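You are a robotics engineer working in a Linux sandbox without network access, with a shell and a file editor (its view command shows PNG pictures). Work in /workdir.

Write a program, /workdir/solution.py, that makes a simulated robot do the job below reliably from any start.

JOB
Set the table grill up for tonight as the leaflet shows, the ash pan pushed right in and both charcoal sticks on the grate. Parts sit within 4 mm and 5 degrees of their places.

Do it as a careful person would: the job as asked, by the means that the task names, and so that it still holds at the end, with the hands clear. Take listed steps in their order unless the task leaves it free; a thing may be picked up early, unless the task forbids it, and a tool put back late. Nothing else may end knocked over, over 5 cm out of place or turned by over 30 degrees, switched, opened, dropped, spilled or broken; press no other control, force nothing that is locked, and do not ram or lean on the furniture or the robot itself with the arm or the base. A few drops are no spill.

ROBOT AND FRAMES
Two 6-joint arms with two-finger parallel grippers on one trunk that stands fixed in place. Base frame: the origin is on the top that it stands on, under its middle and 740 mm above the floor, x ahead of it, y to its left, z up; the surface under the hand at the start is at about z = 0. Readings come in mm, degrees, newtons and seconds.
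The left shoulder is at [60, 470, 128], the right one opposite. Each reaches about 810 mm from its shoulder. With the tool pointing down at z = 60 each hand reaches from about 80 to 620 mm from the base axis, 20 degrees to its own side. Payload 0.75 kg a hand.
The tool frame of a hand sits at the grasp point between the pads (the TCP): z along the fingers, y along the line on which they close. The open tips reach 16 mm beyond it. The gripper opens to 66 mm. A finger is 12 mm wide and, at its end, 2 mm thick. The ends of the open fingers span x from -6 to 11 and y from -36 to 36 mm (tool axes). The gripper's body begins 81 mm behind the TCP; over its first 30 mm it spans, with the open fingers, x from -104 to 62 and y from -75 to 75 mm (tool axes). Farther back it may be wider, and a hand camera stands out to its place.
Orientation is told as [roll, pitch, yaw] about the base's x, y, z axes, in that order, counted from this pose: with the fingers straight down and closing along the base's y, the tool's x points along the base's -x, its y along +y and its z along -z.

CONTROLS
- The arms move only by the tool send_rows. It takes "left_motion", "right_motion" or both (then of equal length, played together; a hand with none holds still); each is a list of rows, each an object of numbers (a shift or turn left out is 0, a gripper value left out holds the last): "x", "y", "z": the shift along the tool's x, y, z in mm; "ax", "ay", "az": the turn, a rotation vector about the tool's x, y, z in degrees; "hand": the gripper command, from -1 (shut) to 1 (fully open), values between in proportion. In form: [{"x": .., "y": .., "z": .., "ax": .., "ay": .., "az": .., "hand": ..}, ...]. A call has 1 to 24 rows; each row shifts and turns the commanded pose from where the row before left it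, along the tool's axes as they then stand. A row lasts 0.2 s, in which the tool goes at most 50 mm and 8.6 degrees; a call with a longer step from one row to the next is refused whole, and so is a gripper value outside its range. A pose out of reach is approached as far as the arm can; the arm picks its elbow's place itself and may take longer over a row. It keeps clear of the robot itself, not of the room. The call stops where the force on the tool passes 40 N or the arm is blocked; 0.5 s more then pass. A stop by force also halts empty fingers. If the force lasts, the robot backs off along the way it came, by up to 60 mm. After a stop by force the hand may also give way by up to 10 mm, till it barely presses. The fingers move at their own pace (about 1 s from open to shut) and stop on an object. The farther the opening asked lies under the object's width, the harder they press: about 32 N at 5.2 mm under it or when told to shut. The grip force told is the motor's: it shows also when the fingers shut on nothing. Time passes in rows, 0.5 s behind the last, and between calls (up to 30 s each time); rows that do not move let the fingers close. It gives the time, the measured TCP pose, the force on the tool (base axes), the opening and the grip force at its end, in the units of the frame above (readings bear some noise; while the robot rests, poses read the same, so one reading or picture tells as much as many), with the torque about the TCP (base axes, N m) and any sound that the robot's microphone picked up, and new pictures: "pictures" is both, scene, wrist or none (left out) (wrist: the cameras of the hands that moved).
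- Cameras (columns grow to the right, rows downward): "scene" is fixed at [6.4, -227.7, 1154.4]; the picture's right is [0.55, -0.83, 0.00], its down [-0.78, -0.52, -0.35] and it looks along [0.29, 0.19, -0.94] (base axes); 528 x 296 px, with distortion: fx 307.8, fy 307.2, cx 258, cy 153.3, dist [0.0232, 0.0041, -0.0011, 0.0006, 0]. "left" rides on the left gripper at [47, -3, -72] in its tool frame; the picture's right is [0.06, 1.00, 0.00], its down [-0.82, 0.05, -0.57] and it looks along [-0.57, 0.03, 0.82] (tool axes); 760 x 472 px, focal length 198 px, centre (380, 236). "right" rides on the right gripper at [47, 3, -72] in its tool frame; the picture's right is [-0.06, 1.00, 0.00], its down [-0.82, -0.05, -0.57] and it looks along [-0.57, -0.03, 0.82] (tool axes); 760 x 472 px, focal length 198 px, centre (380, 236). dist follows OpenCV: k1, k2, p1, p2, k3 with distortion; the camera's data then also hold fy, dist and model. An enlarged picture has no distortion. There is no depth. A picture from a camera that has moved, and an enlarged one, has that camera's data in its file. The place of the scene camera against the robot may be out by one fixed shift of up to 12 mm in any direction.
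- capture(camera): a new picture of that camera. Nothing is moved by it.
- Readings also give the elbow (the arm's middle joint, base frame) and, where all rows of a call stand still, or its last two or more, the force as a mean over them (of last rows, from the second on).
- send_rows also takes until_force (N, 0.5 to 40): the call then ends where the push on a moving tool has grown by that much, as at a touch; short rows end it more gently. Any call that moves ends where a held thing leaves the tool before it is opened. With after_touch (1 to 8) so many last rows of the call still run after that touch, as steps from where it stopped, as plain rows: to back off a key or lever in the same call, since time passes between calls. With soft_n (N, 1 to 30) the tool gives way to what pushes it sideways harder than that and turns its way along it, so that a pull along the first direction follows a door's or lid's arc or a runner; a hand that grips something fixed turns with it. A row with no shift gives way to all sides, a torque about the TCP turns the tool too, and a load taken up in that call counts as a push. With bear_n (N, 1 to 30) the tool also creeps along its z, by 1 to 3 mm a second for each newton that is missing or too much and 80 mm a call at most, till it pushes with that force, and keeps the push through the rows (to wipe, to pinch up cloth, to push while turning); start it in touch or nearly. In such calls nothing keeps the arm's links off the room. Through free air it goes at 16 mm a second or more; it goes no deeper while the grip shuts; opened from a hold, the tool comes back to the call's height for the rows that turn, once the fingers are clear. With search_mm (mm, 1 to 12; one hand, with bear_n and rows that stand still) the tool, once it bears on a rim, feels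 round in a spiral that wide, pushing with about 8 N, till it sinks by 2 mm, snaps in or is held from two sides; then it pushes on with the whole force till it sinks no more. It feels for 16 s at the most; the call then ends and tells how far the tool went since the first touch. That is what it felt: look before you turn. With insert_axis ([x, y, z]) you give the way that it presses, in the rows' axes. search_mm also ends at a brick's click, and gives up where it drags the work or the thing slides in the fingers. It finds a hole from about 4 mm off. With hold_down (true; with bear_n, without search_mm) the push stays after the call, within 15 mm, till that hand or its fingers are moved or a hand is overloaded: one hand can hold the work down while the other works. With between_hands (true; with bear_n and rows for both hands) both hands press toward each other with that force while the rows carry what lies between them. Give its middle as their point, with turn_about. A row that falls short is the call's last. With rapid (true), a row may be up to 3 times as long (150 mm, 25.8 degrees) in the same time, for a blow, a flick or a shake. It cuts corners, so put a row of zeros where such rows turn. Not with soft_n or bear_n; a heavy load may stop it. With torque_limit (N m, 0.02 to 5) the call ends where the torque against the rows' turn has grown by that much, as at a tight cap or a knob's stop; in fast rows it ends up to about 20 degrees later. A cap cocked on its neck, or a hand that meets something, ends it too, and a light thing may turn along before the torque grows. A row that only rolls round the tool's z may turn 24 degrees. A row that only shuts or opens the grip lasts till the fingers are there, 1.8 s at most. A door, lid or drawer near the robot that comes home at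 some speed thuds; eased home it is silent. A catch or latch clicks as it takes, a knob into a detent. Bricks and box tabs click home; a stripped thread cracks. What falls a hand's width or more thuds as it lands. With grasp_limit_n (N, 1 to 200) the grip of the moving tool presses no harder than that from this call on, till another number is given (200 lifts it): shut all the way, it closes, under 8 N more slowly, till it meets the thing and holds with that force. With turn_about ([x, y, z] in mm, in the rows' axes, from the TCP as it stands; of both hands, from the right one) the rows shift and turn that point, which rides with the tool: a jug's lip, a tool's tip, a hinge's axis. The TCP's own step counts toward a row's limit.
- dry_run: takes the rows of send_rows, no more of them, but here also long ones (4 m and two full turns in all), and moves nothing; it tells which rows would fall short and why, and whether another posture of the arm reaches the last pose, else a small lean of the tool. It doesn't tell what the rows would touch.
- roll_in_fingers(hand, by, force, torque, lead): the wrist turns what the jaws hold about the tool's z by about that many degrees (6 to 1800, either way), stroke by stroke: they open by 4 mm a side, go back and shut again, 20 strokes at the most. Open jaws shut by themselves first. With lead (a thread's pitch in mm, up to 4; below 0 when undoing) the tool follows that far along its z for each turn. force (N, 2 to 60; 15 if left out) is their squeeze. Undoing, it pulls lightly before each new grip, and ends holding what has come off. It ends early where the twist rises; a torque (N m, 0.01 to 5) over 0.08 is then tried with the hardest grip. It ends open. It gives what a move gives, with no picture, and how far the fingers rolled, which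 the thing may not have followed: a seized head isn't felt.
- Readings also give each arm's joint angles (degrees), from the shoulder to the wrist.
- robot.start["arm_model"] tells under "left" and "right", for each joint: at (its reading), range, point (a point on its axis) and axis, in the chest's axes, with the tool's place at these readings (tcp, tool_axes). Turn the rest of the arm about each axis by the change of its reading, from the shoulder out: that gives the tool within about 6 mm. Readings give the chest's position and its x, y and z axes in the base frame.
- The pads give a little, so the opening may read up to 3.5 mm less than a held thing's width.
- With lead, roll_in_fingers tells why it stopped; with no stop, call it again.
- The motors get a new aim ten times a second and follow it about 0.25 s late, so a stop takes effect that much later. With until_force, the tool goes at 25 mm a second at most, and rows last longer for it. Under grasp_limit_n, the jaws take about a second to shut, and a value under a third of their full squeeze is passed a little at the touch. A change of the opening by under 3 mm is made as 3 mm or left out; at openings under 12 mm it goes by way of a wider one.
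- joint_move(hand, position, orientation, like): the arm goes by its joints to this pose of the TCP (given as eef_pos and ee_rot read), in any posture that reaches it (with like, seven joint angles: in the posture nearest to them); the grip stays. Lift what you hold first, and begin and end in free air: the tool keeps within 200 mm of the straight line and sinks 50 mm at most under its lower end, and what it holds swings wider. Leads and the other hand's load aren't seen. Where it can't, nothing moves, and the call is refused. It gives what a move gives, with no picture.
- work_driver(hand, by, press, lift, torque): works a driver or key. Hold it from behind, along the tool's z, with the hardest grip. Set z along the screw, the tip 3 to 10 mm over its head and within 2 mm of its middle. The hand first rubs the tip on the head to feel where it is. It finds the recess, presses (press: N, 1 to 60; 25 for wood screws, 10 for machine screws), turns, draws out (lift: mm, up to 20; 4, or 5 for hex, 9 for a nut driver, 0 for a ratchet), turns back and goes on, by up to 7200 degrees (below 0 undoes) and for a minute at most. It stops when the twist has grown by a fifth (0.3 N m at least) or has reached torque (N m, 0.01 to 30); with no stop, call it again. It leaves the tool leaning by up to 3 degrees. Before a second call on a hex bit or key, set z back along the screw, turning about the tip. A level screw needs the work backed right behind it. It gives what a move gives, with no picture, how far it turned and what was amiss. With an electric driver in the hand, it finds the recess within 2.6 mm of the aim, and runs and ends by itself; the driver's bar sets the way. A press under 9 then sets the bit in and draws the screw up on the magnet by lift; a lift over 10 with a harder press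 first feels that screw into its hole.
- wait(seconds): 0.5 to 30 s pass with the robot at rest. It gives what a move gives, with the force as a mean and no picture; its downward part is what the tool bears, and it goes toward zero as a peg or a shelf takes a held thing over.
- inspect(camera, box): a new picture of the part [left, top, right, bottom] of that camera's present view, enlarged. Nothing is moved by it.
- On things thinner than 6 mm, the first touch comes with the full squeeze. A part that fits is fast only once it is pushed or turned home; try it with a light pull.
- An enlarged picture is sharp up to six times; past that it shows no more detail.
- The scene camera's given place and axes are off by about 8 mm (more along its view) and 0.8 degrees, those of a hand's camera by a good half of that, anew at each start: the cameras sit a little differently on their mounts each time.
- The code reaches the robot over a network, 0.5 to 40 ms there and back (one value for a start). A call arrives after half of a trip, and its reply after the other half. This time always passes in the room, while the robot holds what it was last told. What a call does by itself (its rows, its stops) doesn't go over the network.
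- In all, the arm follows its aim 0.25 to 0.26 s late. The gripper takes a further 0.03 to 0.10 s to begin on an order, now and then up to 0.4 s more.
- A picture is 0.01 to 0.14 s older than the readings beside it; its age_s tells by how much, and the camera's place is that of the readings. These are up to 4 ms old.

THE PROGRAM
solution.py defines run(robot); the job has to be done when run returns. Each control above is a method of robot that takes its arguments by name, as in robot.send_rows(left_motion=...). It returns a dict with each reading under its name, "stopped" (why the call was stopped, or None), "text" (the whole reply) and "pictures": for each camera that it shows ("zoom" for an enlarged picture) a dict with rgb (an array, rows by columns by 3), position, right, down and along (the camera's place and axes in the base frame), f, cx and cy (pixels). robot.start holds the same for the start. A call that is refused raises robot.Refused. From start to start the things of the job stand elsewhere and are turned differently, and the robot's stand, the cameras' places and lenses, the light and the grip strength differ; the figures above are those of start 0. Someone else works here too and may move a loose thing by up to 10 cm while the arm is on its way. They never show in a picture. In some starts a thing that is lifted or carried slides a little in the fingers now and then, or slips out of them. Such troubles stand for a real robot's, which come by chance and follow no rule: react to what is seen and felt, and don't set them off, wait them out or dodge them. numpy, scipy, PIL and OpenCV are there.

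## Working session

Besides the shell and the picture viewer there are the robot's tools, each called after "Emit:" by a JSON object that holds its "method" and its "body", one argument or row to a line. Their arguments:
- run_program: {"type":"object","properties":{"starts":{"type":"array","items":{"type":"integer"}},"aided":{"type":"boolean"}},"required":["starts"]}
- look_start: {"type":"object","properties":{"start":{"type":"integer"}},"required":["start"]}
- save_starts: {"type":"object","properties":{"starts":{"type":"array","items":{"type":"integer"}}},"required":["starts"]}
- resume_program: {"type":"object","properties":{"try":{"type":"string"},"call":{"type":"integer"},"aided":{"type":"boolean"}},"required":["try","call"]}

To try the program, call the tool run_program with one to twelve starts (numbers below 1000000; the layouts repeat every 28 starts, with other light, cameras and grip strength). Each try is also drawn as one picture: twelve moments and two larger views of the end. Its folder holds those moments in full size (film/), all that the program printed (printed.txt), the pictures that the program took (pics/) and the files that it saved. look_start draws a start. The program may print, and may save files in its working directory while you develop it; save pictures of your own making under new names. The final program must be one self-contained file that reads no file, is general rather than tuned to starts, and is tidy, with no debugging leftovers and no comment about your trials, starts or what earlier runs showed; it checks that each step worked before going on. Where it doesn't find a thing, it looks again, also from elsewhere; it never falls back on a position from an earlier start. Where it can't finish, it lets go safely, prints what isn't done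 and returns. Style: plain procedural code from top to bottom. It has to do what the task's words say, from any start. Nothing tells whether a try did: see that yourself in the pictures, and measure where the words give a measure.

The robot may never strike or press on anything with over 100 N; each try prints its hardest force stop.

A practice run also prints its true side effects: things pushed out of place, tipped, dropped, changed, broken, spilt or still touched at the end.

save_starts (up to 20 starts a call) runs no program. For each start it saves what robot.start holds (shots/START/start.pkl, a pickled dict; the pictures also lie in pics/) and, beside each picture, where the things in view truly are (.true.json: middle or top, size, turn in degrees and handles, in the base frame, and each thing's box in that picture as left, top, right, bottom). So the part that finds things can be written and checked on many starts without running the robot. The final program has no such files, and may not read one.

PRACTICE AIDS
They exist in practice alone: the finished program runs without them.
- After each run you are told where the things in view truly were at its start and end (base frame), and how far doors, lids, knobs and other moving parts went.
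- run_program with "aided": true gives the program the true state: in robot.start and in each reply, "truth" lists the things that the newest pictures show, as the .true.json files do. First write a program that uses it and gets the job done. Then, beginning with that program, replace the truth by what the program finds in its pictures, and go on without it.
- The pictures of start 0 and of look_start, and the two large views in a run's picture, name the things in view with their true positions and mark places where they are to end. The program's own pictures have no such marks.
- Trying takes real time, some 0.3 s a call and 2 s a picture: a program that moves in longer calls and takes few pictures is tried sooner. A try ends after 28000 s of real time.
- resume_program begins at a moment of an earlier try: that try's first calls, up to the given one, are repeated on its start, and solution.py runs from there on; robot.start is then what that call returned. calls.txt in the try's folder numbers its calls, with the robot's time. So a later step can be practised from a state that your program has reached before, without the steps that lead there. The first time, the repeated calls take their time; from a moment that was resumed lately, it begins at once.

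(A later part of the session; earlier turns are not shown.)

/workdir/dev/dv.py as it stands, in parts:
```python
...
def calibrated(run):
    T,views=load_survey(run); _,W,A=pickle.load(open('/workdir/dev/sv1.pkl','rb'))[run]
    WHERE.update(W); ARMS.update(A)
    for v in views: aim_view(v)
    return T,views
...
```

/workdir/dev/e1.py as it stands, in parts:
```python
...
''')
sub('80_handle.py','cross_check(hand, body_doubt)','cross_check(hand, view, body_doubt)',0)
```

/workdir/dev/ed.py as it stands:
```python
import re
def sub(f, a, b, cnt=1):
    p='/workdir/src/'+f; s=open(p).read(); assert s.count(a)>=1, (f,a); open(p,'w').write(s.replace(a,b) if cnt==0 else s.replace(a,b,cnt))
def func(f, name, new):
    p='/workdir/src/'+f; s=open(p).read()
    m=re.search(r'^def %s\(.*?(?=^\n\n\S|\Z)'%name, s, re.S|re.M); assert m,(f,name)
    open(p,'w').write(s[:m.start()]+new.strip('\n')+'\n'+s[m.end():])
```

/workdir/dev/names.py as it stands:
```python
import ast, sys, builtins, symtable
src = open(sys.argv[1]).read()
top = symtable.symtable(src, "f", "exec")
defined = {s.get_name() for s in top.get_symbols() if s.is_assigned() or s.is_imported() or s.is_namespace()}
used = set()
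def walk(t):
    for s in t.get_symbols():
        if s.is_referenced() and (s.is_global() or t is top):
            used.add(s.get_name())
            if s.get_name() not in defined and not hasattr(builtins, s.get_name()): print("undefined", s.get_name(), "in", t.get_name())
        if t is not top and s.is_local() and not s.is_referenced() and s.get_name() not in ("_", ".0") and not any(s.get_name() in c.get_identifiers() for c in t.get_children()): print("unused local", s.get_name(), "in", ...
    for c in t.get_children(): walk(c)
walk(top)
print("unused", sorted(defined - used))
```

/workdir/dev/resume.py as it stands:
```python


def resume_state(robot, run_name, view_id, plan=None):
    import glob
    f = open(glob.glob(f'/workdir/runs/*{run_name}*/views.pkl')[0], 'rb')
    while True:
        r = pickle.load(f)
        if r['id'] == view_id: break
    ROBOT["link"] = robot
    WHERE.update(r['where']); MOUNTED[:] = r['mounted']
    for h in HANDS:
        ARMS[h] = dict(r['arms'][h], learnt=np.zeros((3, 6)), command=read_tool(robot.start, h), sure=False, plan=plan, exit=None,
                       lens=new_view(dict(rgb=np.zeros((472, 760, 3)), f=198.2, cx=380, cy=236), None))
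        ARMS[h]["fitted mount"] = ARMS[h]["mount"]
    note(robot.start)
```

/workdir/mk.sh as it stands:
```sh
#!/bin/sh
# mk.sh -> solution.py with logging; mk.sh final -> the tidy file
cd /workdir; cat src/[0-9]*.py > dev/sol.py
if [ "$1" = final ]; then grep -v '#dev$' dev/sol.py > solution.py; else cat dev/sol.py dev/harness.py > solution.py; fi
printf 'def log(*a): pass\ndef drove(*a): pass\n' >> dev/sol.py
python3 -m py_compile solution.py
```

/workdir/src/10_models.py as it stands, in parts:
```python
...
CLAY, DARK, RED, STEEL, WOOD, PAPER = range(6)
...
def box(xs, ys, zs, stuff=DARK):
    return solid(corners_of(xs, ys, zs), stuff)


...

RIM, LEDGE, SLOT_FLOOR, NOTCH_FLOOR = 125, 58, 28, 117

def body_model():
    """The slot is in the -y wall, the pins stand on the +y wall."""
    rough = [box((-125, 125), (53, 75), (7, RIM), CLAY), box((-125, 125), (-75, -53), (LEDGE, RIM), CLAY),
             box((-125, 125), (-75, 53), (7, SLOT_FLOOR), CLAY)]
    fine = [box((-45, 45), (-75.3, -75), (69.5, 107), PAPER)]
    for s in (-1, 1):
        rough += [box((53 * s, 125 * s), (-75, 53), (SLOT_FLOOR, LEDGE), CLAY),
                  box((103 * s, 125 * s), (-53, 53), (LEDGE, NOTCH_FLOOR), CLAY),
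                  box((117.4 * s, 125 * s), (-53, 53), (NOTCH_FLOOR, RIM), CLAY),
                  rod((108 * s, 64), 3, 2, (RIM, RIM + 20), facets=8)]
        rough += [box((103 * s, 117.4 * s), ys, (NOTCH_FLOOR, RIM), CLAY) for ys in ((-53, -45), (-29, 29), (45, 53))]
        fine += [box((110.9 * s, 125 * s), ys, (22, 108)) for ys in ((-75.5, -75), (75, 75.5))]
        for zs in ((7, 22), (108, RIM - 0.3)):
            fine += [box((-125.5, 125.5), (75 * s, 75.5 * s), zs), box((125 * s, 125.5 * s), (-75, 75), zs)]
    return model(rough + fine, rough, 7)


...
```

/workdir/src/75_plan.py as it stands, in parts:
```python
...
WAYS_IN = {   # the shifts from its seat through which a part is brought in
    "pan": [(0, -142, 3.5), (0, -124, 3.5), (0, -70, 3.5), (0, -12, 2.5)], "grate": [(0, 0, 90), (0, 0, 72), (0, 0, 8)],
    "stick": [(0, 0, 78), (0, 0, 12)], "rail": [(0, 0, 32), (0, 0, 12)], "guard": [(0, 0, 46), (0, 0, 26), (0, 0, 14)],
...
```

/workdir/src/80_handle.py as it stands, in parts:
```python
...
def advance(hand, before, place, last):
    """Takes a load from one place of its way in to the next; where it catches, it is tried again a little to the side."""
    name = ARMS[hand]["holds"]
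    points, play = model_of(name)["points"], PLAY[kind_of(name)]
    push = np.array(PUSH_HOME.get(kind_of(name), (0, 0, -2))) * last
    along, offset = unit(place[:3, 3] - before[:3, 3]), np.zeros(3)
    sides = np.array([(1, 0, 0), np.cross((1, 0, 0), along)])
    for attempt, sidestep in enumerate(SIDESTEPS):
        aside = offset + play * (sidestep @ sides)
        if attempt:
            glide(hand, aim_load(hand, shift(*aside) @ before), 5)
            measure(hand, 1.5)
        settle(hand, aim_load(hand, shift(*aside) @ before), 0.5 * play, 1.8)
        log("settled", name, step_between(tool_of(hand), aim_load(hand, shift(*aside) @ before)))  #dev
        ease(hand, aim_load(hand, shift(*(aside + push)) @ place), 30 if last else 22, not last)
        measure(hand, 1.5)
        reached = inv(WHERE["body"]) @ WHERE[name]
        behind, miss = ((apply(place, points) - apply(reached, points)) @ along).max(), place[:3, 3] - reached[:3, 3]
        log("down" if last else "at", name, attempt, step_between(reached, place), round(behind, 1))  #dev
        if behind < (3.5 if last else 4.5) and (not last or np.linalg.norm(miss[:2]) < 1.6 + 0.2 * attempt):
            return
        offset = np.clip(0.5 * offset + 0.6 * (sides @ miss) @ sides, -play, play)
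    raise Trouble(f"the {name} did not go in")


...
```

View /tmp/m.png

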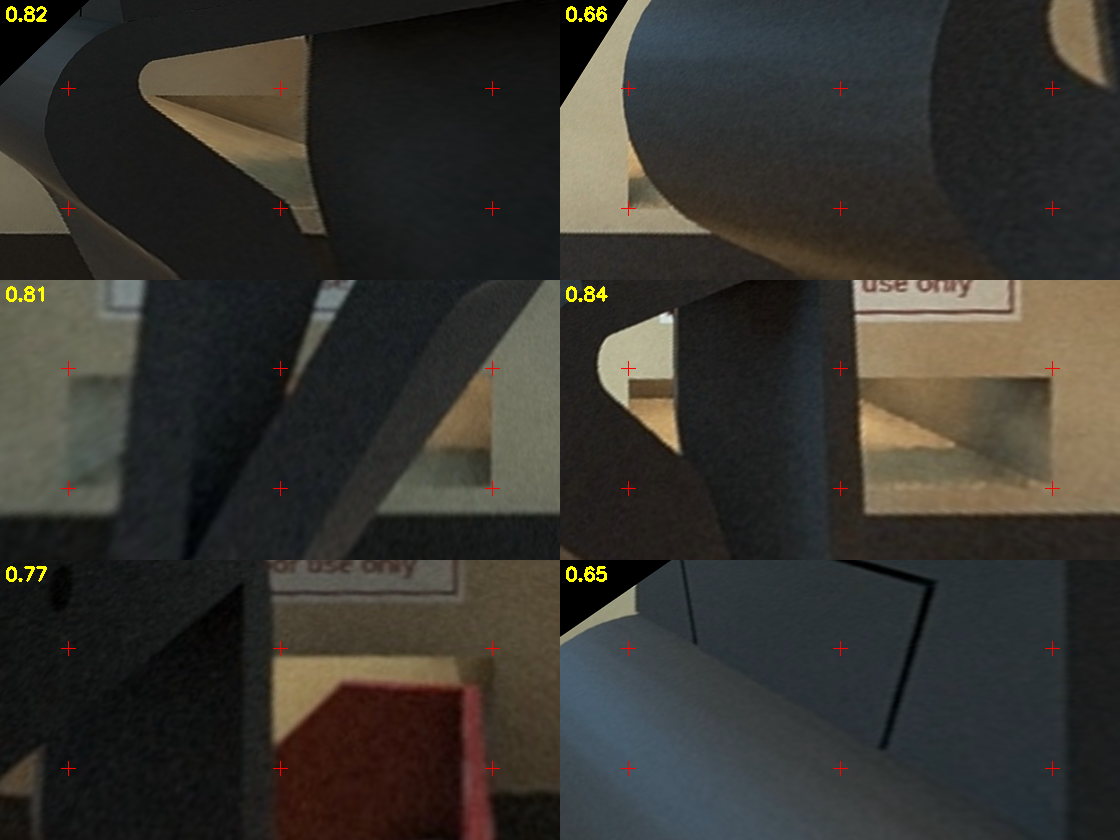

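```bash
cd /workdir; grep -c "at pan [1-9]" runs/02[3-7]_*/log.txt | grep -v ":0"; grep -h "down pan" runs/02[5-7]_*/log.txt | cut -c1-100; grep -h -E "(at|down) (grate|stick|rail|guard|rack).* [1-9] \[" runs/02[67]_*/log.txt | cut -c1-100 | head -60
```

```text
runs/023_start126/log.txt:7
runs/023_start135/log.txt:9
runs/023_start138/log.txt:2
runs/025_start118/log.txt:5
runs/025_start143/log.txt:1
runs/027_start173/log.txt:4
runs/027_start182/log.txt:1
152 t310 down pan 0 [ 1.3  1.9  1.   0.7  0.2 -0.1] 1.8
159 t317 down pan 1 [1.3 5.4 0.6 0.4 0.1 0.2] 5.4
169 t326 down pan 2 [1.4 5.7 0.4 0.6 0.2 0.3] 6.0
176 t334 down pan 3 [-0.2  5.4  0.9  0.5  0.4  0.3] 5.6
182 t340 down pan 4 [-1.3  6.2  1.1  0.9  0.6  0.4] 6.5
192 t350 down pan 5 [1.6 6.3 0.2 0.9 0.6 0.5] 6.9
202 t359 down pan 6 [ 1.4  6.  -4.2  0.8 -0.1  0.5] 7.4
212 t369 down pan 7 [ 0.3  4.8  0.1 -1.7  1.9  1.1] 7.1
290 t517 down pan 0 [ 1.  -0.2 -1.7 -1.2 -0.1 -0.1] 1.0
131 t314 down pan 0 [-2.8 -0.3  0.7  0.4  0.1  0. ] -0.3
135 t318 down pan 1 [-0.3 -0.3  0.4  0.1  0.1 -0. ] -0.3
119 t268 down pan 0 [ 1.5 -0.6  0.7  0.3  0.1 -0. ] -0.7
124 t274 down pan 1 [ 0.7 -0.7 -0.7 -1.   0.1 -0. ] 0.2
125 t267 down pan 0 [ 0.3 -0.5  0.6  0.4 -0.   0. ] -0.5
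99 t242 down pan 0 [-2.7 -0.  -0.2  0.1  0.2  0.1] 0.2
104 t248 down pan 1 [-1.4 -0.3 -0.   0.1  0.2  0.2] -0.0
152 t344 down pan 0 [-1.7  1.9  5.5  5.5  1.2  1.1] 2.8
160 t353 down pan 1 [  0.3   0.2  -9.1 -12.1  -0.1  -0.1] 11.4
166 t360 down pan 2 [ 1.5 -0.7  0.5  0.2  0.   0.1] -0.7
444 t836 down pan 0 [ 1.8 -0.3  1.8  2.7 -0.2 -0.4] 0.2
449 t841 down pan 1 [ 0.4 -0.2  1.4  2.7  0.4 -0.3] 0.2
330 t623 down pan 0 [ 2.3 -0.1 -1.1  0.  -0.1 -0.4] 0.6
335 t628 down pan 1 [ 0.1 -0.4 -1.2 -0.2 -0.4 -0. ] 0.0
108 t268 down pan 0 [ 1.1 -0.7 -1.5 -2.1  0.1  0.1] 1.2
140 t323 down pan 0 [-0.8 -0.8  0.  -0.2  0.2  0.2] -0.4
128 t272 down pan 0 [-0.7 -0.6  0.5  0.3  0.   0.2] -0.5
178 t365 down pan 0 [-1.4 -0.8  0.7  0.1 -0.2  0.1] -0.8
210 t418 down pan 0 [-1.4 -0.8  0.4  0.4  0.2  0.3] -0.5
215 t423 down pan 1 [-0.7 -0.3  0.1 -0.2  0.2  0.2] 0.0
291 t538 down pan 0 [ 0.9 -0.6  1.6  2.1 -0.2 -0.2] -0.3
258 t553 down pan 0 [ 1.5 -0.  -1.8 -1.6  0.1  0.1] 1.5
181 t389 down pan 0 [ 0.8 -0.9 -1.2 -1.7 -0.1 -0.1] 0.6
319 t569 down pan 0 [-2.1 -0.5  0.   0.1  0.1  0.2] -0.3
325 t575 down pan 1 [-2.6 -0.3 -0.2 -0.   0.3  0.4] 0.2
330 t580 down pan 2 [-1.5 -0.3 -0.5 -0.2  0.1  0.2] 0.2
128 t273 down pan 0 [ 0.8 -0.4 -0.3  0.1 -0.2 -0.1] -0.2
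103 t252 down pan 0 [ 0.6 -0.4  0.2  0.  -0.  -0.4] 0.0
206 t424 down pan 0 [ 1.3 -0.7  0.1 -0.1 -0.   0. ] -0.6
236 t456 down pan 0 [-0.1 -0.6  0.5  0.4  0.1  0.2] -0.4
106 t251 down pan 0 [-2.9  1.   0.4  0.6 -0.2  0.2] 1.2
115 t260 down pan 1 [-0.4  1.1  0.1  0.4 -0.2  0.1] 1.2
151 t320 down pan 0 [-2.8 -0.4  0.3  0.2  0.2  0.2] -0.1
156 t325 down pan 1 [-0.2 -0.3  0.1  0.1  0.2  0.2] -0.1
136 t308 down pan 0 [-1.1 -0.4  0.4  0.4 -0.  -0. ] -0.4
102 t260 down pan 0 [ 2.6 -0.7  0.5  0.3  0.   0. ] -0.7
106 t265 down pan 1 [ 1.  -0.6  0.2  0.  -0.1 -0.1] -0.5
146 t334 down pan 0 [ 2.  -0.  -0.1 -0.1 -0.1 -0.3] 0.4
156 t344 down pan 1 [ 0.7 -0.5  0.   0.1 -0.2 -0.3] -0.1
131 t321 down pan 0 [-2.2 -0.5  0.5  0.5  0.1  0.1] -0.3
136 t326 down pan 1 [ 0.6 -0.4  0.4  0.3  0.1  0.1] -0.3
113 t258 down pan 0 [-2.2  1.6  0.   0.5 -0.1  0. ] 1.6
120 t265 down pan 1 [-0.3  1.3  0.   0.3 -0.2  0. ] 1.4
273 t516 down stick 2 1 [ 0.9  0.7  0.3  0.1 -0.1 -0.4] -0.2
506 t884 down rack 1 [-0.5 -0.1  0.9 -0.2 -0.2 -0. ] -0.4
424 t784 down rail 1 1 [ 1.8 -0.6 -8.5  0.3  0.1  0. ] 8.7
436 t795 down rail 1 2 [ 0.9 -0.8 -4.6  0.1  2.1 -0.4] 8.9
444 t803 down rail 1 3 [ 0.7  0.9 -0.5  0.1  0.1 -0. ] 0.7
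391 t723 down stick 2 1 [ 1.3 -0.5  1.1 -0.2 -0.3  0.1] -0.8
477 t858 down rail 2 1 [ 0.9  0.1 -4.6 -0.4 -2.  -0.4] 8.7
489 t869 down rail 2 2 [-1.9 -1.8 -4.7 -0.7  2.  -0.1] 8.8
501 t880 down rail 2 3 [-1.2  1.4 -8.  -0.3 -0.  -0. ] 8.1
513 t891 down rail 2 4 [-0.7 -0.3 -0.7 -0.  -0.2  0. ] 1.1
636 t1094 down rack 1 [ 1.1  1.5 -0.2  0.   0.  -0.2] 0.3
646 t1104 down rack 2 [ 2.7 -3.9  0.   0.3 -0.2  0.1] 0.6
655 t1114 down rack 3 [-0.4  2.  -1.1  0.4 -0.5  0.1] 2.3
556 t951 down rack 1 [ 0.4 -0.4 -0.1 -0.2 -0.6  0.2] 1.3
430 t804 down rail 1 1 [-1.2 -0.4 -2.1  0.3  0.2  0.3] 2.5
595 t1063 down rack 1 [-1.5 -2.7 -3.5 -0.4 -0.2 -0.4] 4.2
603 t1071 down rack 2 [ 0.4  0.6 -0.8 -0.4 -0.9 -0.3] 2.8
452 t814 down guard 1 [-0.6  0.5 -1.  -0.3 -0.   0. ] 1.3
498 t888 down rack 1 [-0.4 -0.3 -0.1 -0.1 -0.4 -0.1] 0.9
623 t1097 at guard 1 [-1.4 -0.7 -5.5  0.   1.2  1.1] 8.1
633 t1107 at guard 2 [-0.2 -1.  -1.5 -0.3  0.2  0.4] 2.0
280 t508 down rail 1 1 [-1.1 -0.1  0.8  0.1 -0.   0.1] -0.8
379 t669 down guard 1 [ 0.4 -1.1 -0.1  0.4  0.1  0.1] 0.5
178 t366 down stick 1 1 [-0.3 -0.9  0.8  0.   0.2 -0.4] -0.8
339 t629 at guard 1 [ 0.5 -0.7  0.1  0.2 -0.1 -0. ] 0.1
237 t468 at grate 1 [ 0.6  0.9 -0.5  0.3  0.2 -0.2] 1.0
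251 t471 down stick 2 1 [ 0.2 -0.   0.7  0.1  0.2 -0.2] -0.6
374 t687 down rail 2 1 [-0.4  0.2 -0.4 -0.3  0.2 -0.2] 0.9
458 t821 at guard 1 [-0.1 -0.3 -0.6 -0.5  0.   0.5] 0.9
388 t685 at guard 1 [ 0.2  0.3 -0.2 -0.1 -0.1  0.2] 0.4
440 t770 down rack 1 [0.3 0.5 0.3 0.5 0.3 0. ] 0.8
343 t647 down rail 2 1 [ 0.2  0.9 -0.4  0.4  0.3  0.2] 1.1
317 t585 down rail 1 1 [ 1.7 -0.5  0.2 -0.4  0.2  0.1] 0.2
```

```bash
cd /workdir/dev; cat > /tmp/e2.py <<'EOF'
import sys; sys.path.insert(0,'/workdir/dev')
from ed import *
sub('10_models.py','RIM, LEDGE, SLOT_FLOOR, NOTCH_FLOOR = 125, 58, 28, 117','RIM, LEDGE, SLOT_FLOOR, SLOT_TOP, NOTCH_FLOOR = 125, 58, 28, 56, 117')
sub('10_models.py','box((-125, 125), (-75, -53), (LEDGE, RIM), CLAY)','box((-125, 125), (-75, -53), (SLOT_TOP, RIM), CLAY)')
sub('75_plan.py','[(0, -142, 3.5), (0, -124, 3.5), (0, -70, 3.5), (0, -12, 2.5)]','[(0, -142, 2.7), (0, -124, 2.7), (0, -70, 2.7), (0, -12, 2.2)]')
sub('80_handle.py','''        offset = np.clip(0.5 * offset + 0.6 * (sides @ miss) @ sides, -play, play)
''','''        offset = np.clip(0.5 * offset + 0.6 * (behind < 15) * (sides @ miss) @ sides, -play, play)
''')
sub('80_handle.py','''"""Takes a load from one place of its way in to the next; where it catches, it is tried again a little to the side."""''','''"""Takes a load from one place of its way in to the next; where it catches, it is tried again a little to the side.
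    What it missed by is made up for, unless it caught so early that the push has bent the arm aside."""''')
EOF
python3 /tmp/e2.py; cd ..; ./mk.sh; tail -12 runs/027_start178/calls.txt | cut -c1-160; tail -5 runs/027_start178/log.txt | cut -c1-160; grep -n "" runs/028_start178/calls.txt | head -3 | cut -c1-200
```

```text
465 819.2 s send_rows
466 820.0 s send_rows
467 820.0 s inspect
468 826.6 s send_rows
469 827.4 s send_rows
470 827.4 s inspect
471 830.8 s send_rows
472 831.5 s send_rows
473 831.5 s inspect
474 837.4 s send_rows
475 841.3 s send_rows
476 841.3 s capture
448 t827 vantage left [111.  -28.3 130.4 -54.7  76.2 109.7] 0.7 [ -68. -292.  243.]
450 t832 anchor body #126 0.81/0.80/386 [ 0.2  1.   1.6  0.5 -0.2 -0.1]
450 t832 observe rack #124 0.47/0.17/1728 [ 0.1  0.2 -0.1  0.   0.2  0. ]
450 t832 sits rack [-0.1 -0.2  0.1 -0.  -0.2 -0. ] [0.3 0.6]
452 t841 cpu 120.237932114 302
1:1 0.8 s joint_move
2:2 4.9 s send_rows
3:3 5.6 s joint_move
```

```bash
cd /workdir; cat dev/resume.py >> solution.py; cat >> solution.py <<'EOF'

def wake(robot): resume_state(robot, '027_start178', 126)
EOF
python3 -m py_compile solution.py; ls runs/028_start178
```

```text
calls.txt
film
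film.png
pics
printed.txt
solution.py
z_0.png
z_1.png
z_2.png
z_3.png
z_4.png
z_5.png
z_6.png
z_7.png
```

Emit:
{"method": "resume_program", "body": {
  "try": "027_start178",
  "call": 473,
  "aided": true
}}

```text
start 178: the program ran to its end; ended at 1026 s after 95 calls; force stops 0; side effects: none; picture: runs/031_start178/film.png
truly, at the start (base frame, mm): table grill body middle [344.0, 89.0, 73.0], turned -86.0 degrees; ash pan middle [190.0, -228.0, 17.0], turned -89.0 degrees; fire grate middle [352.0, 437.0, 20.0], turned 168.0 degrees; charcoal stick middle [163.0, -32.0, 16.0], turned -78.0 degrees; steel rail middle [304.0, -214.0, 7.0], turned -83.0 degrees; charcoal stick middle [62.0, -121.0, 16.0], turned 15.0 degrees; steel rail middle [416.0, -175.0, 7.0], turned -92.0 degrees; wind guard middle [532.0, -113.0, 30.0], turned -75.0 degrees; grill rack middle [114.0, 206.0, 12.0], turned -83.0 degrees; leaflet middle [579.0, 480.0, 133.0], turned -90.0 degrees
truly, at the end (base frame, mm): table grill body middle [313.0, 104.0, 73.0], turned -103.0 degrees; ash pan middle [281.0, 110.0, 45.0], turned -103.0 degrees; fire grate middle [312.0, 101.0, 78.0], turned 77.0 degrees; charcoal stick middle [325.0, 156.0, 82.0], turned -103.0 degrees; steel rail middle [350.0, 96.0, 124.0], turned -103.0 degrees; charcoal stick middle [301.0, 51.0, 82.0], turned 77.0 degrees; steel rail middle [276.0, 114.0, 124.0], turned -103.0 degrees; wind guard middle [355.0, 95.0, 155.0], turned -103.0 degrees; grill rack middle [280.0, 113.0, 131.0], turned -103.0 degrees; leaflet middle [579.0, 480.0, 133.0], turned -90.0 degrees
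[ WARN:0@38.171] global loadsave.cpp:1617 imencodeWithMetadata Unsupported depth image for selected encoder is fallbacked to CV_8U.
Trying again: the rack is out of its seat.
The grill is set up.
```

```bash
cd /workdir; ./mk.sh; rm -rf /tmp/src_bak6; cp -r src /tmp/src_bak6; python3 dev/names.py dev/sol.py | grep -v "unused local"; df -h /workdir | tail -1; du -sh runs
```

```text
unused ['drift', 'finger_solids', 'length', 'run', 'wall_grasps']
/dev/vda        252G  7.4G   74G  10% /
5.8G	runs
```

Emit:
{"method": "run_program", "body": {
  "starts": [183,184,186,187,188,189,193,195,201,206],
  "aided": true
}}

```text
start 183: the program ran to its end; ended at 966 s after 561 calls; force stops 0; side effects: none; picture: runs/032_start183/film.png
truly, at the start (base frame, mm): table grill body middle [267.0, 97.0, 73.0], turned -5.0 degrees; ash pan middle [261.0, -325.0, 17.0], turned 76.0 degrees; fire grate middle [490.0, 305.0, 20.0], turned -82.0 degrees; charcoal stick middle [276.0, -157.0, 16.0], turned -16.0 degrees; steel rail middle [396.0, -193.0, 7.0], turned -81.0 degrees; charcoal stick middle [398.0, -464.0, 16.0], turned -107.0 degrees; steel rail middle [679.0, -293.0, 7.0], turned -84.0 degrees; wind guard middle [504.0, -231.0, 30.0], turned -107.0 degrees; grill rack middle [278.0, 341.0, 12.0], turned -22.0 degrees
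truly, at the end (base frame, mm): table grill body middle [267.0, 97.0, 73.0], turned -5.0 degrees; ash pan middle [264.0, 66.0, 45.0], turned -5.0 degrees; fire grate middle [269.0, 98.0, 78.0], turned 175.0 degrees; charcoal stick middle [322.0, 92.0, 82.0], turned 175.0 degrees; steel rail middle [270.0, 134.0, 124.0], turned -6.0 degrees; charcoal stick middle [213.0, 101.0, 82.0], turned -5.0 degrees; steel rail middle [263.0, 60.0, 124.0], turned 175.0 degrees; wind guard middle [270.0, 141.0, 155.0], turned -6.0 degrees; grill rack middle [263.0, 66.0, 131.0], turned -6.0 degrees
Trying again: the rail 2 is not where it should be.
The grill is set up.

start 184: the program ran to its end; ended at 1145 s after 658 calls; force stops 0; side effects: none; picture: runs/032_start184/film.png
truly, at the start (base frame, mm): table grill body middle [470.0, 16.0, 73.0], turned 173.0 degrees; ash pan middle [242.0, -286.0, 17.0], turned -70.0 degrees; fire grate middle [476.0, 336.0, 20.0], turned -86.0 degrees; charcoal stick middle [259.0, -58.0, 16.0], turned -40.0 degrees; steel rail middle [681.0, -209.0, 7.0], turned 99.0 degrees; charcoal stick middle [396.0, -518.0, 16.0], turned 53.0 degrees; steel rail middle [388.0, -210.0, 7.0], turned -94.0 degrees; wind guard middle [534.0, -310.0, 30.0], turned -93.0 degrees; grill rack middle [159.0, 211.0, 12.0], turned 98.0 degrees; leaflet middle [669.0, 354.0, 133.0], turned -89.0 degrees
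truly, at the end (base frame, mm): table grill body middle [394.0, -2.0, 73.0], turned -170.0 degrees; ash pan middle [390.0, 29.0, 45.0], turned -170.0 degrees; fire grate middle [394.0, 0.0, 78.0], turned -170.0 degrees; charcoal stick middle [338.0, -12.0, 82.0], turned 11.0 degrees; steel rail middle [401.0, -38.0, 124.0], turned 11.0 degrees; charcoal stick middle [448.0, 9.0, 82.0], turned -169.0 degrees; steel rail middle [388.0, 34.0, 124.0], turned -170.0 degrees; wind guard middle [402.0, -44.0, 155.0], turned -170.0 degrees; grill rack middle [388.0, 29.0, 131.0], turned -169.0 degrees
Trying again: the stick 2 is not where it should be.
The grill is set up.

start 186: the program ran to its end; ended at 982 s after 519 calls; force stops 0; side effects: none; picture: runs/032_start186/film.png
truly, at the start (base frame, mm): table grill body middle [429.0, 213.0, 73.0], turned 146.0 degrees; ash pan middle [288.0, -119.0, 17.0], turned -92.0 degrees; fire grate middle [482.0, 482.0, 20.0], turned -78.0 degrees; charcoal stick middle [155.0, 155.0, 16.0], turned -95.0 degrees; steel rail middle [403.0, -125.0, 7.0], turned -88.0 degrees; charcoal stick middle [104.0, -219.0, 16.0], turned 171.0 degrees; steel rail middle [491.0, -196.0, 7.0], turned 91.0 degrees; wind guard middle [586.0, -83.0, 30.0], turned -74.0 degrees; grill rack middle [272.0, 537.0, 12.0], turned -116.0 degrees; leaflet middle [674.0, 573.0, 133.0], turned -89.0 degrees
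truly, at the end (base frame, mm): table grill body middle [369.0, 219.0, 73.0], turned 174.0 degrees; ash pan middle [374.0, 251.0, 45.0], turned 174.0 degrees; fire grate middle [369.0, 219.0, 78.0], turned 174.0 degrees; charcoal stick middle [313.0, 225.0, 82.0], turned -6.0 degrees; steel rail middle [365.0, 182.0, 124.0], turned -6.0 degrees; charcoal stick middle [425.0, 214.0, 82.0], turned 174.0 degrees; steel rail middle [374.0, 256.0, 124.0], turned -6.0 degrees; wind guard middle [364.0, 176.0, 155.0], turned 174.0 degrees; grill rack middle [373.0, 253.0, 131.0], turned 174.0 degrees
Trying again: the stick 1 is not where it should be.
Trying again: the right arm was stopped in row 5 (right hand): the held thing left the tool.
The grill is set up.

start 187: the program ran to its end; ended at 1163 s after 688 calls; force stops 0; side effects: none; picture: runs/032_start187/film.png
truly, at the start (base frame, mm): table grill body middle [389.0, -56.0, 73.0], turned -21.0 degrees; ash pan middle [285.0, -424.0, 17.0], turned -88.0 degrees; fire grate middle [468.0, 195.0, 20.0], turned -81.0 degrees; charcoal stick middle [279.0, -244.0, 16.0], turned 144.0 degrees; steel rail middle [641.0, -284.0, 7.0], turned 93.0 degrees; charcoal stick middle [527.0, -589.0, 16.0], turned -26.0 degrees; steel rail middle [421.0, -371.0, 7.0], turned 76.0 degrees; wind guard middle [550.0, -349.0, 30.0], turned -89.0 degrees; grill rack middle [206.0, 250.0, 12.0], turned -139.0 degrees
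truly, at the end (base frame, mm): table grill body middle [389.0, -56.0, 73.0], turned -21.0 degrees; ash pan middle [378.0, -86.0, 45.0], turned -21.0 degrees; fire grate middle [388.0, -57.0, 78.0], turned 159.0 degrees; charcoal stick middle [338.0, -37.0, 82.0], turned 159.0 degrees; steel rail middle [375.0, -91.0, 124.0], turned -21.0 degrees; charcoal stick middle [442.0, -75.0, 82.0], turned -21.0 degrees; steel rail middle [401.0, -22.0, 124.0], turned -21.0 degrees; wind guard middle [405.0, -15.0, 155.0], turned -21.0 degrees; grill rack middle [375.0, -89.0, 131.0], turned -21.0 degrees
Trying again: the right arm was stopped in row 6 (right hand): the held thing left the tool.
Trying again: the right arm was stopped in row 5 (right hand): the held thing left the tool.
The grill is set up.

start 188: the program ran to its end; ended at 792 s after 454 calls; force stops 0; side effects: none; picture: runs/032_start188/film.png
truly, at the start (base frame, mm): table grill body middle [320.0, -54.0, 73.0], turned -6.0 degrees; ash pan middle [222.0, -344.0, 17.0], turned -87.0 degrees; fire grate middle [438.0, 233.0, 20.0], turned -97.0 degrees; charcoal stick middle [97.0, -119.0, 16.0], turned -78.0 degrees; steel rail middle [447.0, -319.0, 7.0], turned 92.0 degrees; charcoal stick middle [263.0, -513.0, 16.0], turned 145.0 degrees; steel rail middle [383.0, -369.0, 7.0], turned -78.0 degrees; wind guard middle [580.0, -235.0, 30.0], turned -100.0 degrees; grill rack middle [225.0, 243.0, 12.0], turned 53.0 degrees
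truly, at the end (base frame, mm): table grill body middle [320.0, -54.0, 73.0], turned -6.0 degrees; ash pan middle [318.0, -86.0, 45.0], turned -6.0 degrees; fire grate middle [320.0, -55.0, 78.0], turned 174.0 degrees; charcoal stick middle [265.0, -49.0, 82.0], turned 174.0 degrees; steel rail middle [324.0, -17.0, 124.0], turned -6.0 degrees; charcoal stick middle [375.0, -61.0, 82.0], turned -6.0 degrees; steel rail middle [316.0, -91.0, 124.0], turned -6.0 degrees; wind guard middle [325.0, -11.0, 155.0], turned -6.0 degrees; grill rack middle [316.0, -88.0, 131.0], turned -6.0 degrees
The grill is set up.

start 189: the program ran to its end; ended at 788 s after 453 calls; force stops 0; side effects: none; picture: runs/032_start189/film.png
truly, at the start (base frame, mm): table grill body middle [490.0, -132.0, 73.0], turned -168.0 degrees; ash pan middle [260.0, -405.0, 17.0], turned -72.0 degrees; fire grate middle [442.0, 177.0, 20.0], turned -86.0 degrees; charcoal stick middle [212.0, -205.0, 16.0], turned -90.0 degrees; steel rail middle [223.0, -48.0, 7.0], turned -158.0 degrees; charcoal stick middle [377.0, -583.0, 16.0], turned -81.0 degrees; steel rail middle [406.0, -397.0, 7.0], turned -86.0 degrees; wind guard middle [539.0, -402.0, 30.0], turned -76.0 degrees; grill rack middle [204.0, 165.0, 12.0], turned 47.0 degrees; leaflet middle [627.0, 287.0, 133.0], turned -90.0 degrees
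truly, at the end (base frame, mm): table grill body middle [430.0, -152.0, 73.0], turned -171.0 degrees; ash pan middle [426.0, -121.0, 45.0], turned -171.0 degrees; fire grate middle [430.0, -153.0, 78.0], turned 9.0 degrees; charcoal stick middle [374.0, -161.0, 82.0], turned -171.0 degrees; steel rail middle [436.0, -188.0, 124.0], turned -171.0 degrees; charcoal stick middle [486.0, -144.0, 82.0], turned 9.0 degrees; steel rail middle [424.0, -116.0, 124.0], turned 9.0 degrees; wind guard middle [436.0, -195.0, 155.0], turned -171.0 degrees; grill rack middle [426.0, -118.0, 131.0], turned -171.0 degrees
The grill is set up.

start 193: the program ran to its end; ended at 766 s after 429 calls; force stops 0; side effects: none; picture: runs/032_start193/film.png
truly, at the start (base frame, mm): table grill body middle [438.0, 214.0, 73.0], turned -170.0 degrees; ash pan middle [194.0, -93.0, 17.0], turned -94.0 degrees; fire grate middle [242.0, 485.0, 20.0], turned 96.0 degrees; charcoal stick middle [203.0, 32.0, 16.0], turned -107.0 degrees; steel rail middle [414.0, -35.0, 7.0], turned -93.0 degrees; charcoal stick middle [305.0, -283.0, 16.0], turned 42.0 degrees; steel rail middle [324.0, -95.0, 7.0], turned 97.0 degrees; wind guard middle [508.0, -64.0, 30.0], turned -100.0 degrees; grill rack middle [92.0, 216.0, 12.0], turned -33.0 degrees
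truly, at the end (base frame, mm): table grill body middle [438.0, 214.0, 73.0], turned -170.0 degrees; ash pan middle [433.0, 245.0, 45.0], turned -170.0 degrees; fire grate middle [436.0, 212.0, 78.0], turned 10.0 degrees; charcoal stick middle [381.0, 204.0, 82.0], turned -170.0 degrees; steel rail middle [445.0, 178.0, 124.0], turned 10.0 degrees; charcoal stick middle [493.0, 224.0, 82.0], turned 10.0 degrees; steel rail middle [432.0, 250.0, 124.0], turned -170.0 degrees; wind guard middle [446.0, 171.0, 155.0], turned -170.0 degrees; grill rack middle [432.0, 248.0, 131.0], turned -170.0 degrees; leaflet middle [572.0, 598.0, 133.0], turned -91.0 degrees
The grill is set up.

start 195: the program ran to its end; ended at 826 s after 484 calls; force stops 0; side effects: none; picture: runs/032_start195/film.png
truly, at the start (base frame, mm): table grill body middle [395.0, -59.0, 73.0], turned -4.0 degrees; ash pan middle [290.0, -394.0, 17.0], turned -88.0 degrees; fire grate middle [501.0, 235.0, 20.0], turned -88.0 degrees; charcoal stick middle [232.0, -191.0, 16.0], turned -69.0 degrees; steel rail middle [426.0, -447.0, 7.0], turned -102.0 degrees; charcoal stick middle [202.0, -574.0, 16.0], turned 82.0 degrees; steel rail middle [641.0, -245.0, 7.0], turned 107.0 degrees; wind guard middle [526.0, -409.0, 30.0], turned -94.0 degrees; grill rack middle [296.0, 266.0, 12.0], turned -140.0 degrees
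truly, at the end (base frame, mm): table grill body middle [395.0, -59.0, 73.0], turned -4.0 degrees; ash pan middle [392.0, -90.0, 45.0], turned -4.0 degrees; fire grate middle [394.0, -59.0, 78.0], turned 176.0 degrees; charcoal stick middle [339.0, -55.0, 82.0], turned -4.0 degrees; steel rail middle [392.0, -96.0, 124.0], turned 176.0 degrees; charcoal stick middle [450.0, -62.0, 82.0], turned -4.0 degrees; steel rail middle [398.0, -22.0, 124.0], turned 176.0 degrees; wind guard middle [399.0, -15.0, 155.0], turned -4.0 degrees; grill rack middle [392.0, -91.0, 131.0], turned -4.0 degrees
Trying again: the pan is not where it should be.
The grill is set up.

start 201: the program ran to its end; ended at 784 s after 449 calls; force stops 0; side effects: none; picture: runs/032_start201/film.png
truly, at the start (base frame, mm): table grill body middle [297.0, -35.0, 73.0], turned -28.0 degrees; ash pan middle [239.0, -341.0, 17.0], turned -87.0 degrees; fire grate middle [454.0, 255.0, 20.0], turned -86.0 degrees; charcoal stick middle [181.0, -207.0, 16.0], turned -68.0 degrees; steel rail middle [357.0, -375.0, 7.0], turned -92.0 degrees; charcoal stick middle [260.0, -477.0, 16.0], turned 48.0 degrees; steel rail middle [396.0, -368.0, 7.0], turned -93.0 degrees; wind guard middle [493.0, -325.0, 30.0], turned -102.0 degrees; grill rack middle [210.0, 252.0, 12.0], turned -70.0 degrees; leaflet middle [629.0, 330.0, 133.0], turned -90.0 degrees
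truly, at the end (base frame, mm): table grill body middle [297.0, -35.0, 73.0], turned -28.0 degrees; ash pan middle [281.0, -62.0, 45.0], turned -28.0 degrees; fire grate middle [297.0, -34.0, 78.0], turned 152.0 degrees; charcoal stick middle [345.0, -62.0, 82.0], turned -28.0 degrees; steel rail middle [314.0, -2.0, 124.0], turned 152.0 degrees; charcoal stick middle [247.0, -7.0, 82.0], turned 152.0 degrees; steel rail middle [280.0, -68.0, 124.0], turned 151.0 degrees; wind guard middle [317.0, 4.0, 155.0], turned -28.0 degrees; grill rack middle [281.0, -64.0, 131.0], turned -28.0 degrees
The grill is set up.

start 206: the program ran to its end; ended at 821 s after 459 calls; force stops 0; side effects: none; picture: runs/032_start206/film.png
truly, at the start (base frame, mm): table grill body middle [344.0, 89.0, 73.0], turned -86.0 degrees; ash pan middle [190.0, -228.0, 17.0], turned -89.0 degrees; fire grate middle [352.0, 437.0, 20.0], turned 168.0 degrees; charcoal stick middle [163.0, -32.0, 16.0], turned -78.0 degrees; steel rail middle [304.0, -214.0, 7.0], turned -83.0 degrees; charcoal stick middle [62.0, -121.0, 16.0], turned 15.0 degrees; steel rail middle [416.0, -175.0, 7.0], turned -92.0 degrees; wind guard middle [532.0, -113.0, 30.0], turned -75.0 degrees; grill rack middle [114.0, 206.0, 12.0], turned -83.0 degrees
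truly, at the end (base frame, mm): table grill body middle [313.0, 104.0, 73.0], turned -103.0 degrees; ash pan middle [280.0, 112.0, 45.0], turned -103.0 degrees; fire grate middle [312.0, 105.0, 78.0], turned 77.0 degrees; charcoal stick middle [324.0, 160.0, 82.0], turned -103.0 degrees; steel rail middle [349.0, 95.0, 124.0], turned -103.0 degrees; charcoal stick middle [301.0, 48.0, 82.0], turned 77.0 degrees; steel rail middle [276.0, 111.0, 124.0], turned -103.0 degrees; wind guard middle [355.0, 95.0, 155.0], turned -103.0 degrees; grill rack middle [279.0, 112.0, 131.0], turned -103.0 degrees; leaflet middle [579.0, 480.0, 133.0], turned -90.0 degrees
The grill is set up.
```

```bash
cd /workdir/dev; export OMP_NUM_THREADS=1 OPENBLAS_NUM_THREADS=1; cat score.py; python3 score.py 032; cd ..; grep -c "at pan [1-9]" runs/032_*/log.txt | grep -v ":0"; grep -E "TROUBLE|STOP|hemmed" runs/032_*/log.txt | cut -c1-200; grep -h -E "(at|down) (pan|grate|stick|rail|guard|rack).* [2-9] \[" runs/032_*/log.txt | grep -v -E "(stick|rail) 2 [01] " | cut -c1-100
```

```text
# score.py RUNPREFIX : true end offsets from the seats, in the body's frame
from dv import *
import glob,os
np.set_printoptions(precision=1,suppress=True,linewidth=220)
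WANT={'pan':[(0,-30.4,45)],'grate':[(0,0,78)],'stick':[(56,0,82),(-56,0,82)],'rail':[(0,37,124),(0,-37,124)],'guard':[(0,43.4,155)],'rack':[(0,-34,131)]}
def score(things):
    b=[t for t in things if t[0]=='body'][0]; B=on_table(*b[1][:2],b[2]); out=[]
    for k,c,yaw in things:
        if k in WANT:
            d=min((apply(inv(B),c)-w for w in WANT[k]),key=np.linalg.norm); a=wrap(yaw-b[2]); a=wrap(2*a)/2 if k in TURNS else a
            out.append('%s %.1f,%.1f,%d/%d%s'%(k[:4],*d,a,' !!' if np.linalg.norm(d)>3.2 or abs(a)>3 else ''))
    return ' | '.join(out)+(' MISSING' if len(out)!=8 else '')
if __name__=='__main__':
  for run in sorted(glob.glob('/workdir/runs/%s*'%sys.argv[1])):
    end=pickle.load(open(run+'/end.pkl','rb'))[1]
    V=list(recs(os.path.basename(run),'views'))[-1]['truth']
    end=max((end or [],V or []),key=len)
    print(run[-3:],score([(KIND[t['name']],t['centre'],t['yaw']) for t in end if t['name'] in KIND]))
183 pan -0.3,-0.7,0/0 | grat 1.9,1.2,0/0 | stic -0.8,-0.2,0/0 | rail -0.2,0.1,0/-1 | stic 1.9,-0.7,0/0 | rail -0.8,-0.2,0/0 | guar -0.8,0.7,0/-1 | rack -1.3,2.8,0/-1
184 pan -1.4,-0.8,0/0 | grat -0.3,-2.0,0/0 | stic 0.9,0.1,0/1 | rail -0.6,-0.3,0/1 | stic 0.9,-1.5,0/1 | rail -0.3,0.5,0/0 | guar -0.6,-0.6,0/0 | rack 0.5,2.4,0/1
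186 pan -1.6,-1.9,0/0 | grat -0.0,0.0,0/0 | stic 0.3,-0.1,0/0 | rail 0.1,0.2,0/0 | stic -0.2,-0.9,0/0 | rail -1.1,-0.3,0/0 | guar 0.5,-0.1,0/0 | rack -0.4,-0.2,0/0
187 pan 0.5,-1.5,0/0 | grat -0.6,-1.3,0/0 | stic 1.6,-0.5,0/0 | rail -0.5,-0.7,0/0 | stic 0.3,1.3,0/0 | rail -1.0,-1.0,0/0 | guar 0.2,0.6,0/0 | rack -1.2,-1.8,0/0
188 pan 1.4,-1.6,0/0 | grat 0.1,-1.0,0/0 | stic 0.8,-0.8,0/0 | rail 0.1,0.2,0/0 | stic -0.6,-1.2,0/0 | rail -0.1,-0.2,0/0 | guar 0.5,-0.1,0/0 | rack -0.4,-0.2,0/0
189 pan -0.9,-0.8,0/0 | grat 0.2,1.0,0/0 | stic 0.7,0.1,0/0 | rail -0.3,-0.5,0/0 | stic -0.6,0.9,0/0 | rail 0.3,0.5,0/0 | guar 0.8,0.0,0/0 | rack -1.4,-0.2,0/0
193 pan -0.5,-1.0,0/0 | grat 2.3,1.6,0/0 | stic 1.9,-0.0,0/0 | rail -0.6,-0.3,0/0 | stic 0.1,-0.3,0/0 | rail -0.3,0.5,0/0 | guar -0.4,0.3,0/0 | rack 0.0,-0.5,0/0
195 pan -0.8,-0.7,0/0 | grat -1.0,-0.1,0/0 | stic -0.1,0.1,0/0 | rail -0.4,-0.1,0/0 | stic -0.9,0.8,0/0 | rail 0.4,0.1,0/0 | guar 0.9,0.8,0/0 | rack -0.8,1.9,0/0
201 pan -1.5,-1.0,0/0 | grat -0.5,0.9,0/0 | stic -0.9,-1.3,0/0 | rail -0.5,0.1,0/0 | stic -1.3,1.2,0/0 | rail 0.5,-0.1,0/-1 | guar -0.7,0.4,0/0 | rack -0.5,0.9,0/0
206 pan -0.4,-3.6,0/0 !! | grat -0.7,-1.2,0/0 | stic -1.0,-1.9,0/0 | rail 0.7,0.1,0/0 | stic 1.3,0.9,0/0 | rail 1.5,-0.6,0/0 | guar -0.7,-0.5,0/0 | rack -0.1,-0.9,0/0
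runs/032_start184/log.txt:1
runs/032_start183/log.txt:317 t570 TROUBLE the rail 2 is not where it should be
runs/032_start184/log.txt:342 t623 TROUBLE the stick 2 is not where it should be
runs/032_start186/log.txt:140 t300 TROUBLE the stick 1 is not where it should be
runs/032_start186/log.txt:303 t611 STOP stopped in row 5 (right hand): the held thing left the tool; the commanded pose is now the measured one time: 611.1 | left_eef_pos: [253.4, 498.4, 333.9] | left
runs/032_start186/log.txt:303 t611 TROUBLE the right arm was stopped in row 5 (right hand): the held thing left the tool
runs/032_start187/log.txt:82 t219 STOP stopped in row 6 (right hand): the held thing left the tool; the commanded pose is now the measured one time: 218.6 | left_eef_pos: [248.2, 500.1, 330.6] | left_
runs/032_start187/log.txt:82 t219 TROUBLE the right arm was stopped in row 6 (right hand): the held thing left the tool
runs/032_start187/log.txt:141 t330 STOP stopped in row 5 (right hand): the held thing left the tool; the commanded pose is now the measured one time: 330.5 | left_eef_pos: [245.6, 497.5, 328.0] | left
runs/032_start187/log.txt:141 t330 TROUBLE the right arm was stopped in row 5 (right hand): the held thing left the tool
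runs/032_start188/log.txt:207 t416 hemmed 35.5
runs/032_start195/log.txt:49 t164 TROUBLE the pan is not where it should be
runs/032_start206/log.txt:197 t400 hemmed 35.5
452 t846 down rail 2 2 [ 0.4 -1.4 -4.3 -0.5 -1.9  0.1] 8.3
464 t858 down rail 2 3 [-0.4  0.8 -4.5 -0.9  2.1  0.1] 8.9
476 t870 down rail 2 4 [-0.4 -2.7 -8.  -1.2  0.1  0.1] 8.2
488 t881 down rail 2 5 [ 0.5 -0.7 -4.1 -0.5 -1.9  0. ] 8.0
500 t893 down rail 2 6 [-0.4 -3.8 -7.9 -1.3  0.   0.2] 8.2
512 t905 down rail 2 7 [-0.6  0.8 -0.2 -0.6 -0.2 -0.1] 0.7
```

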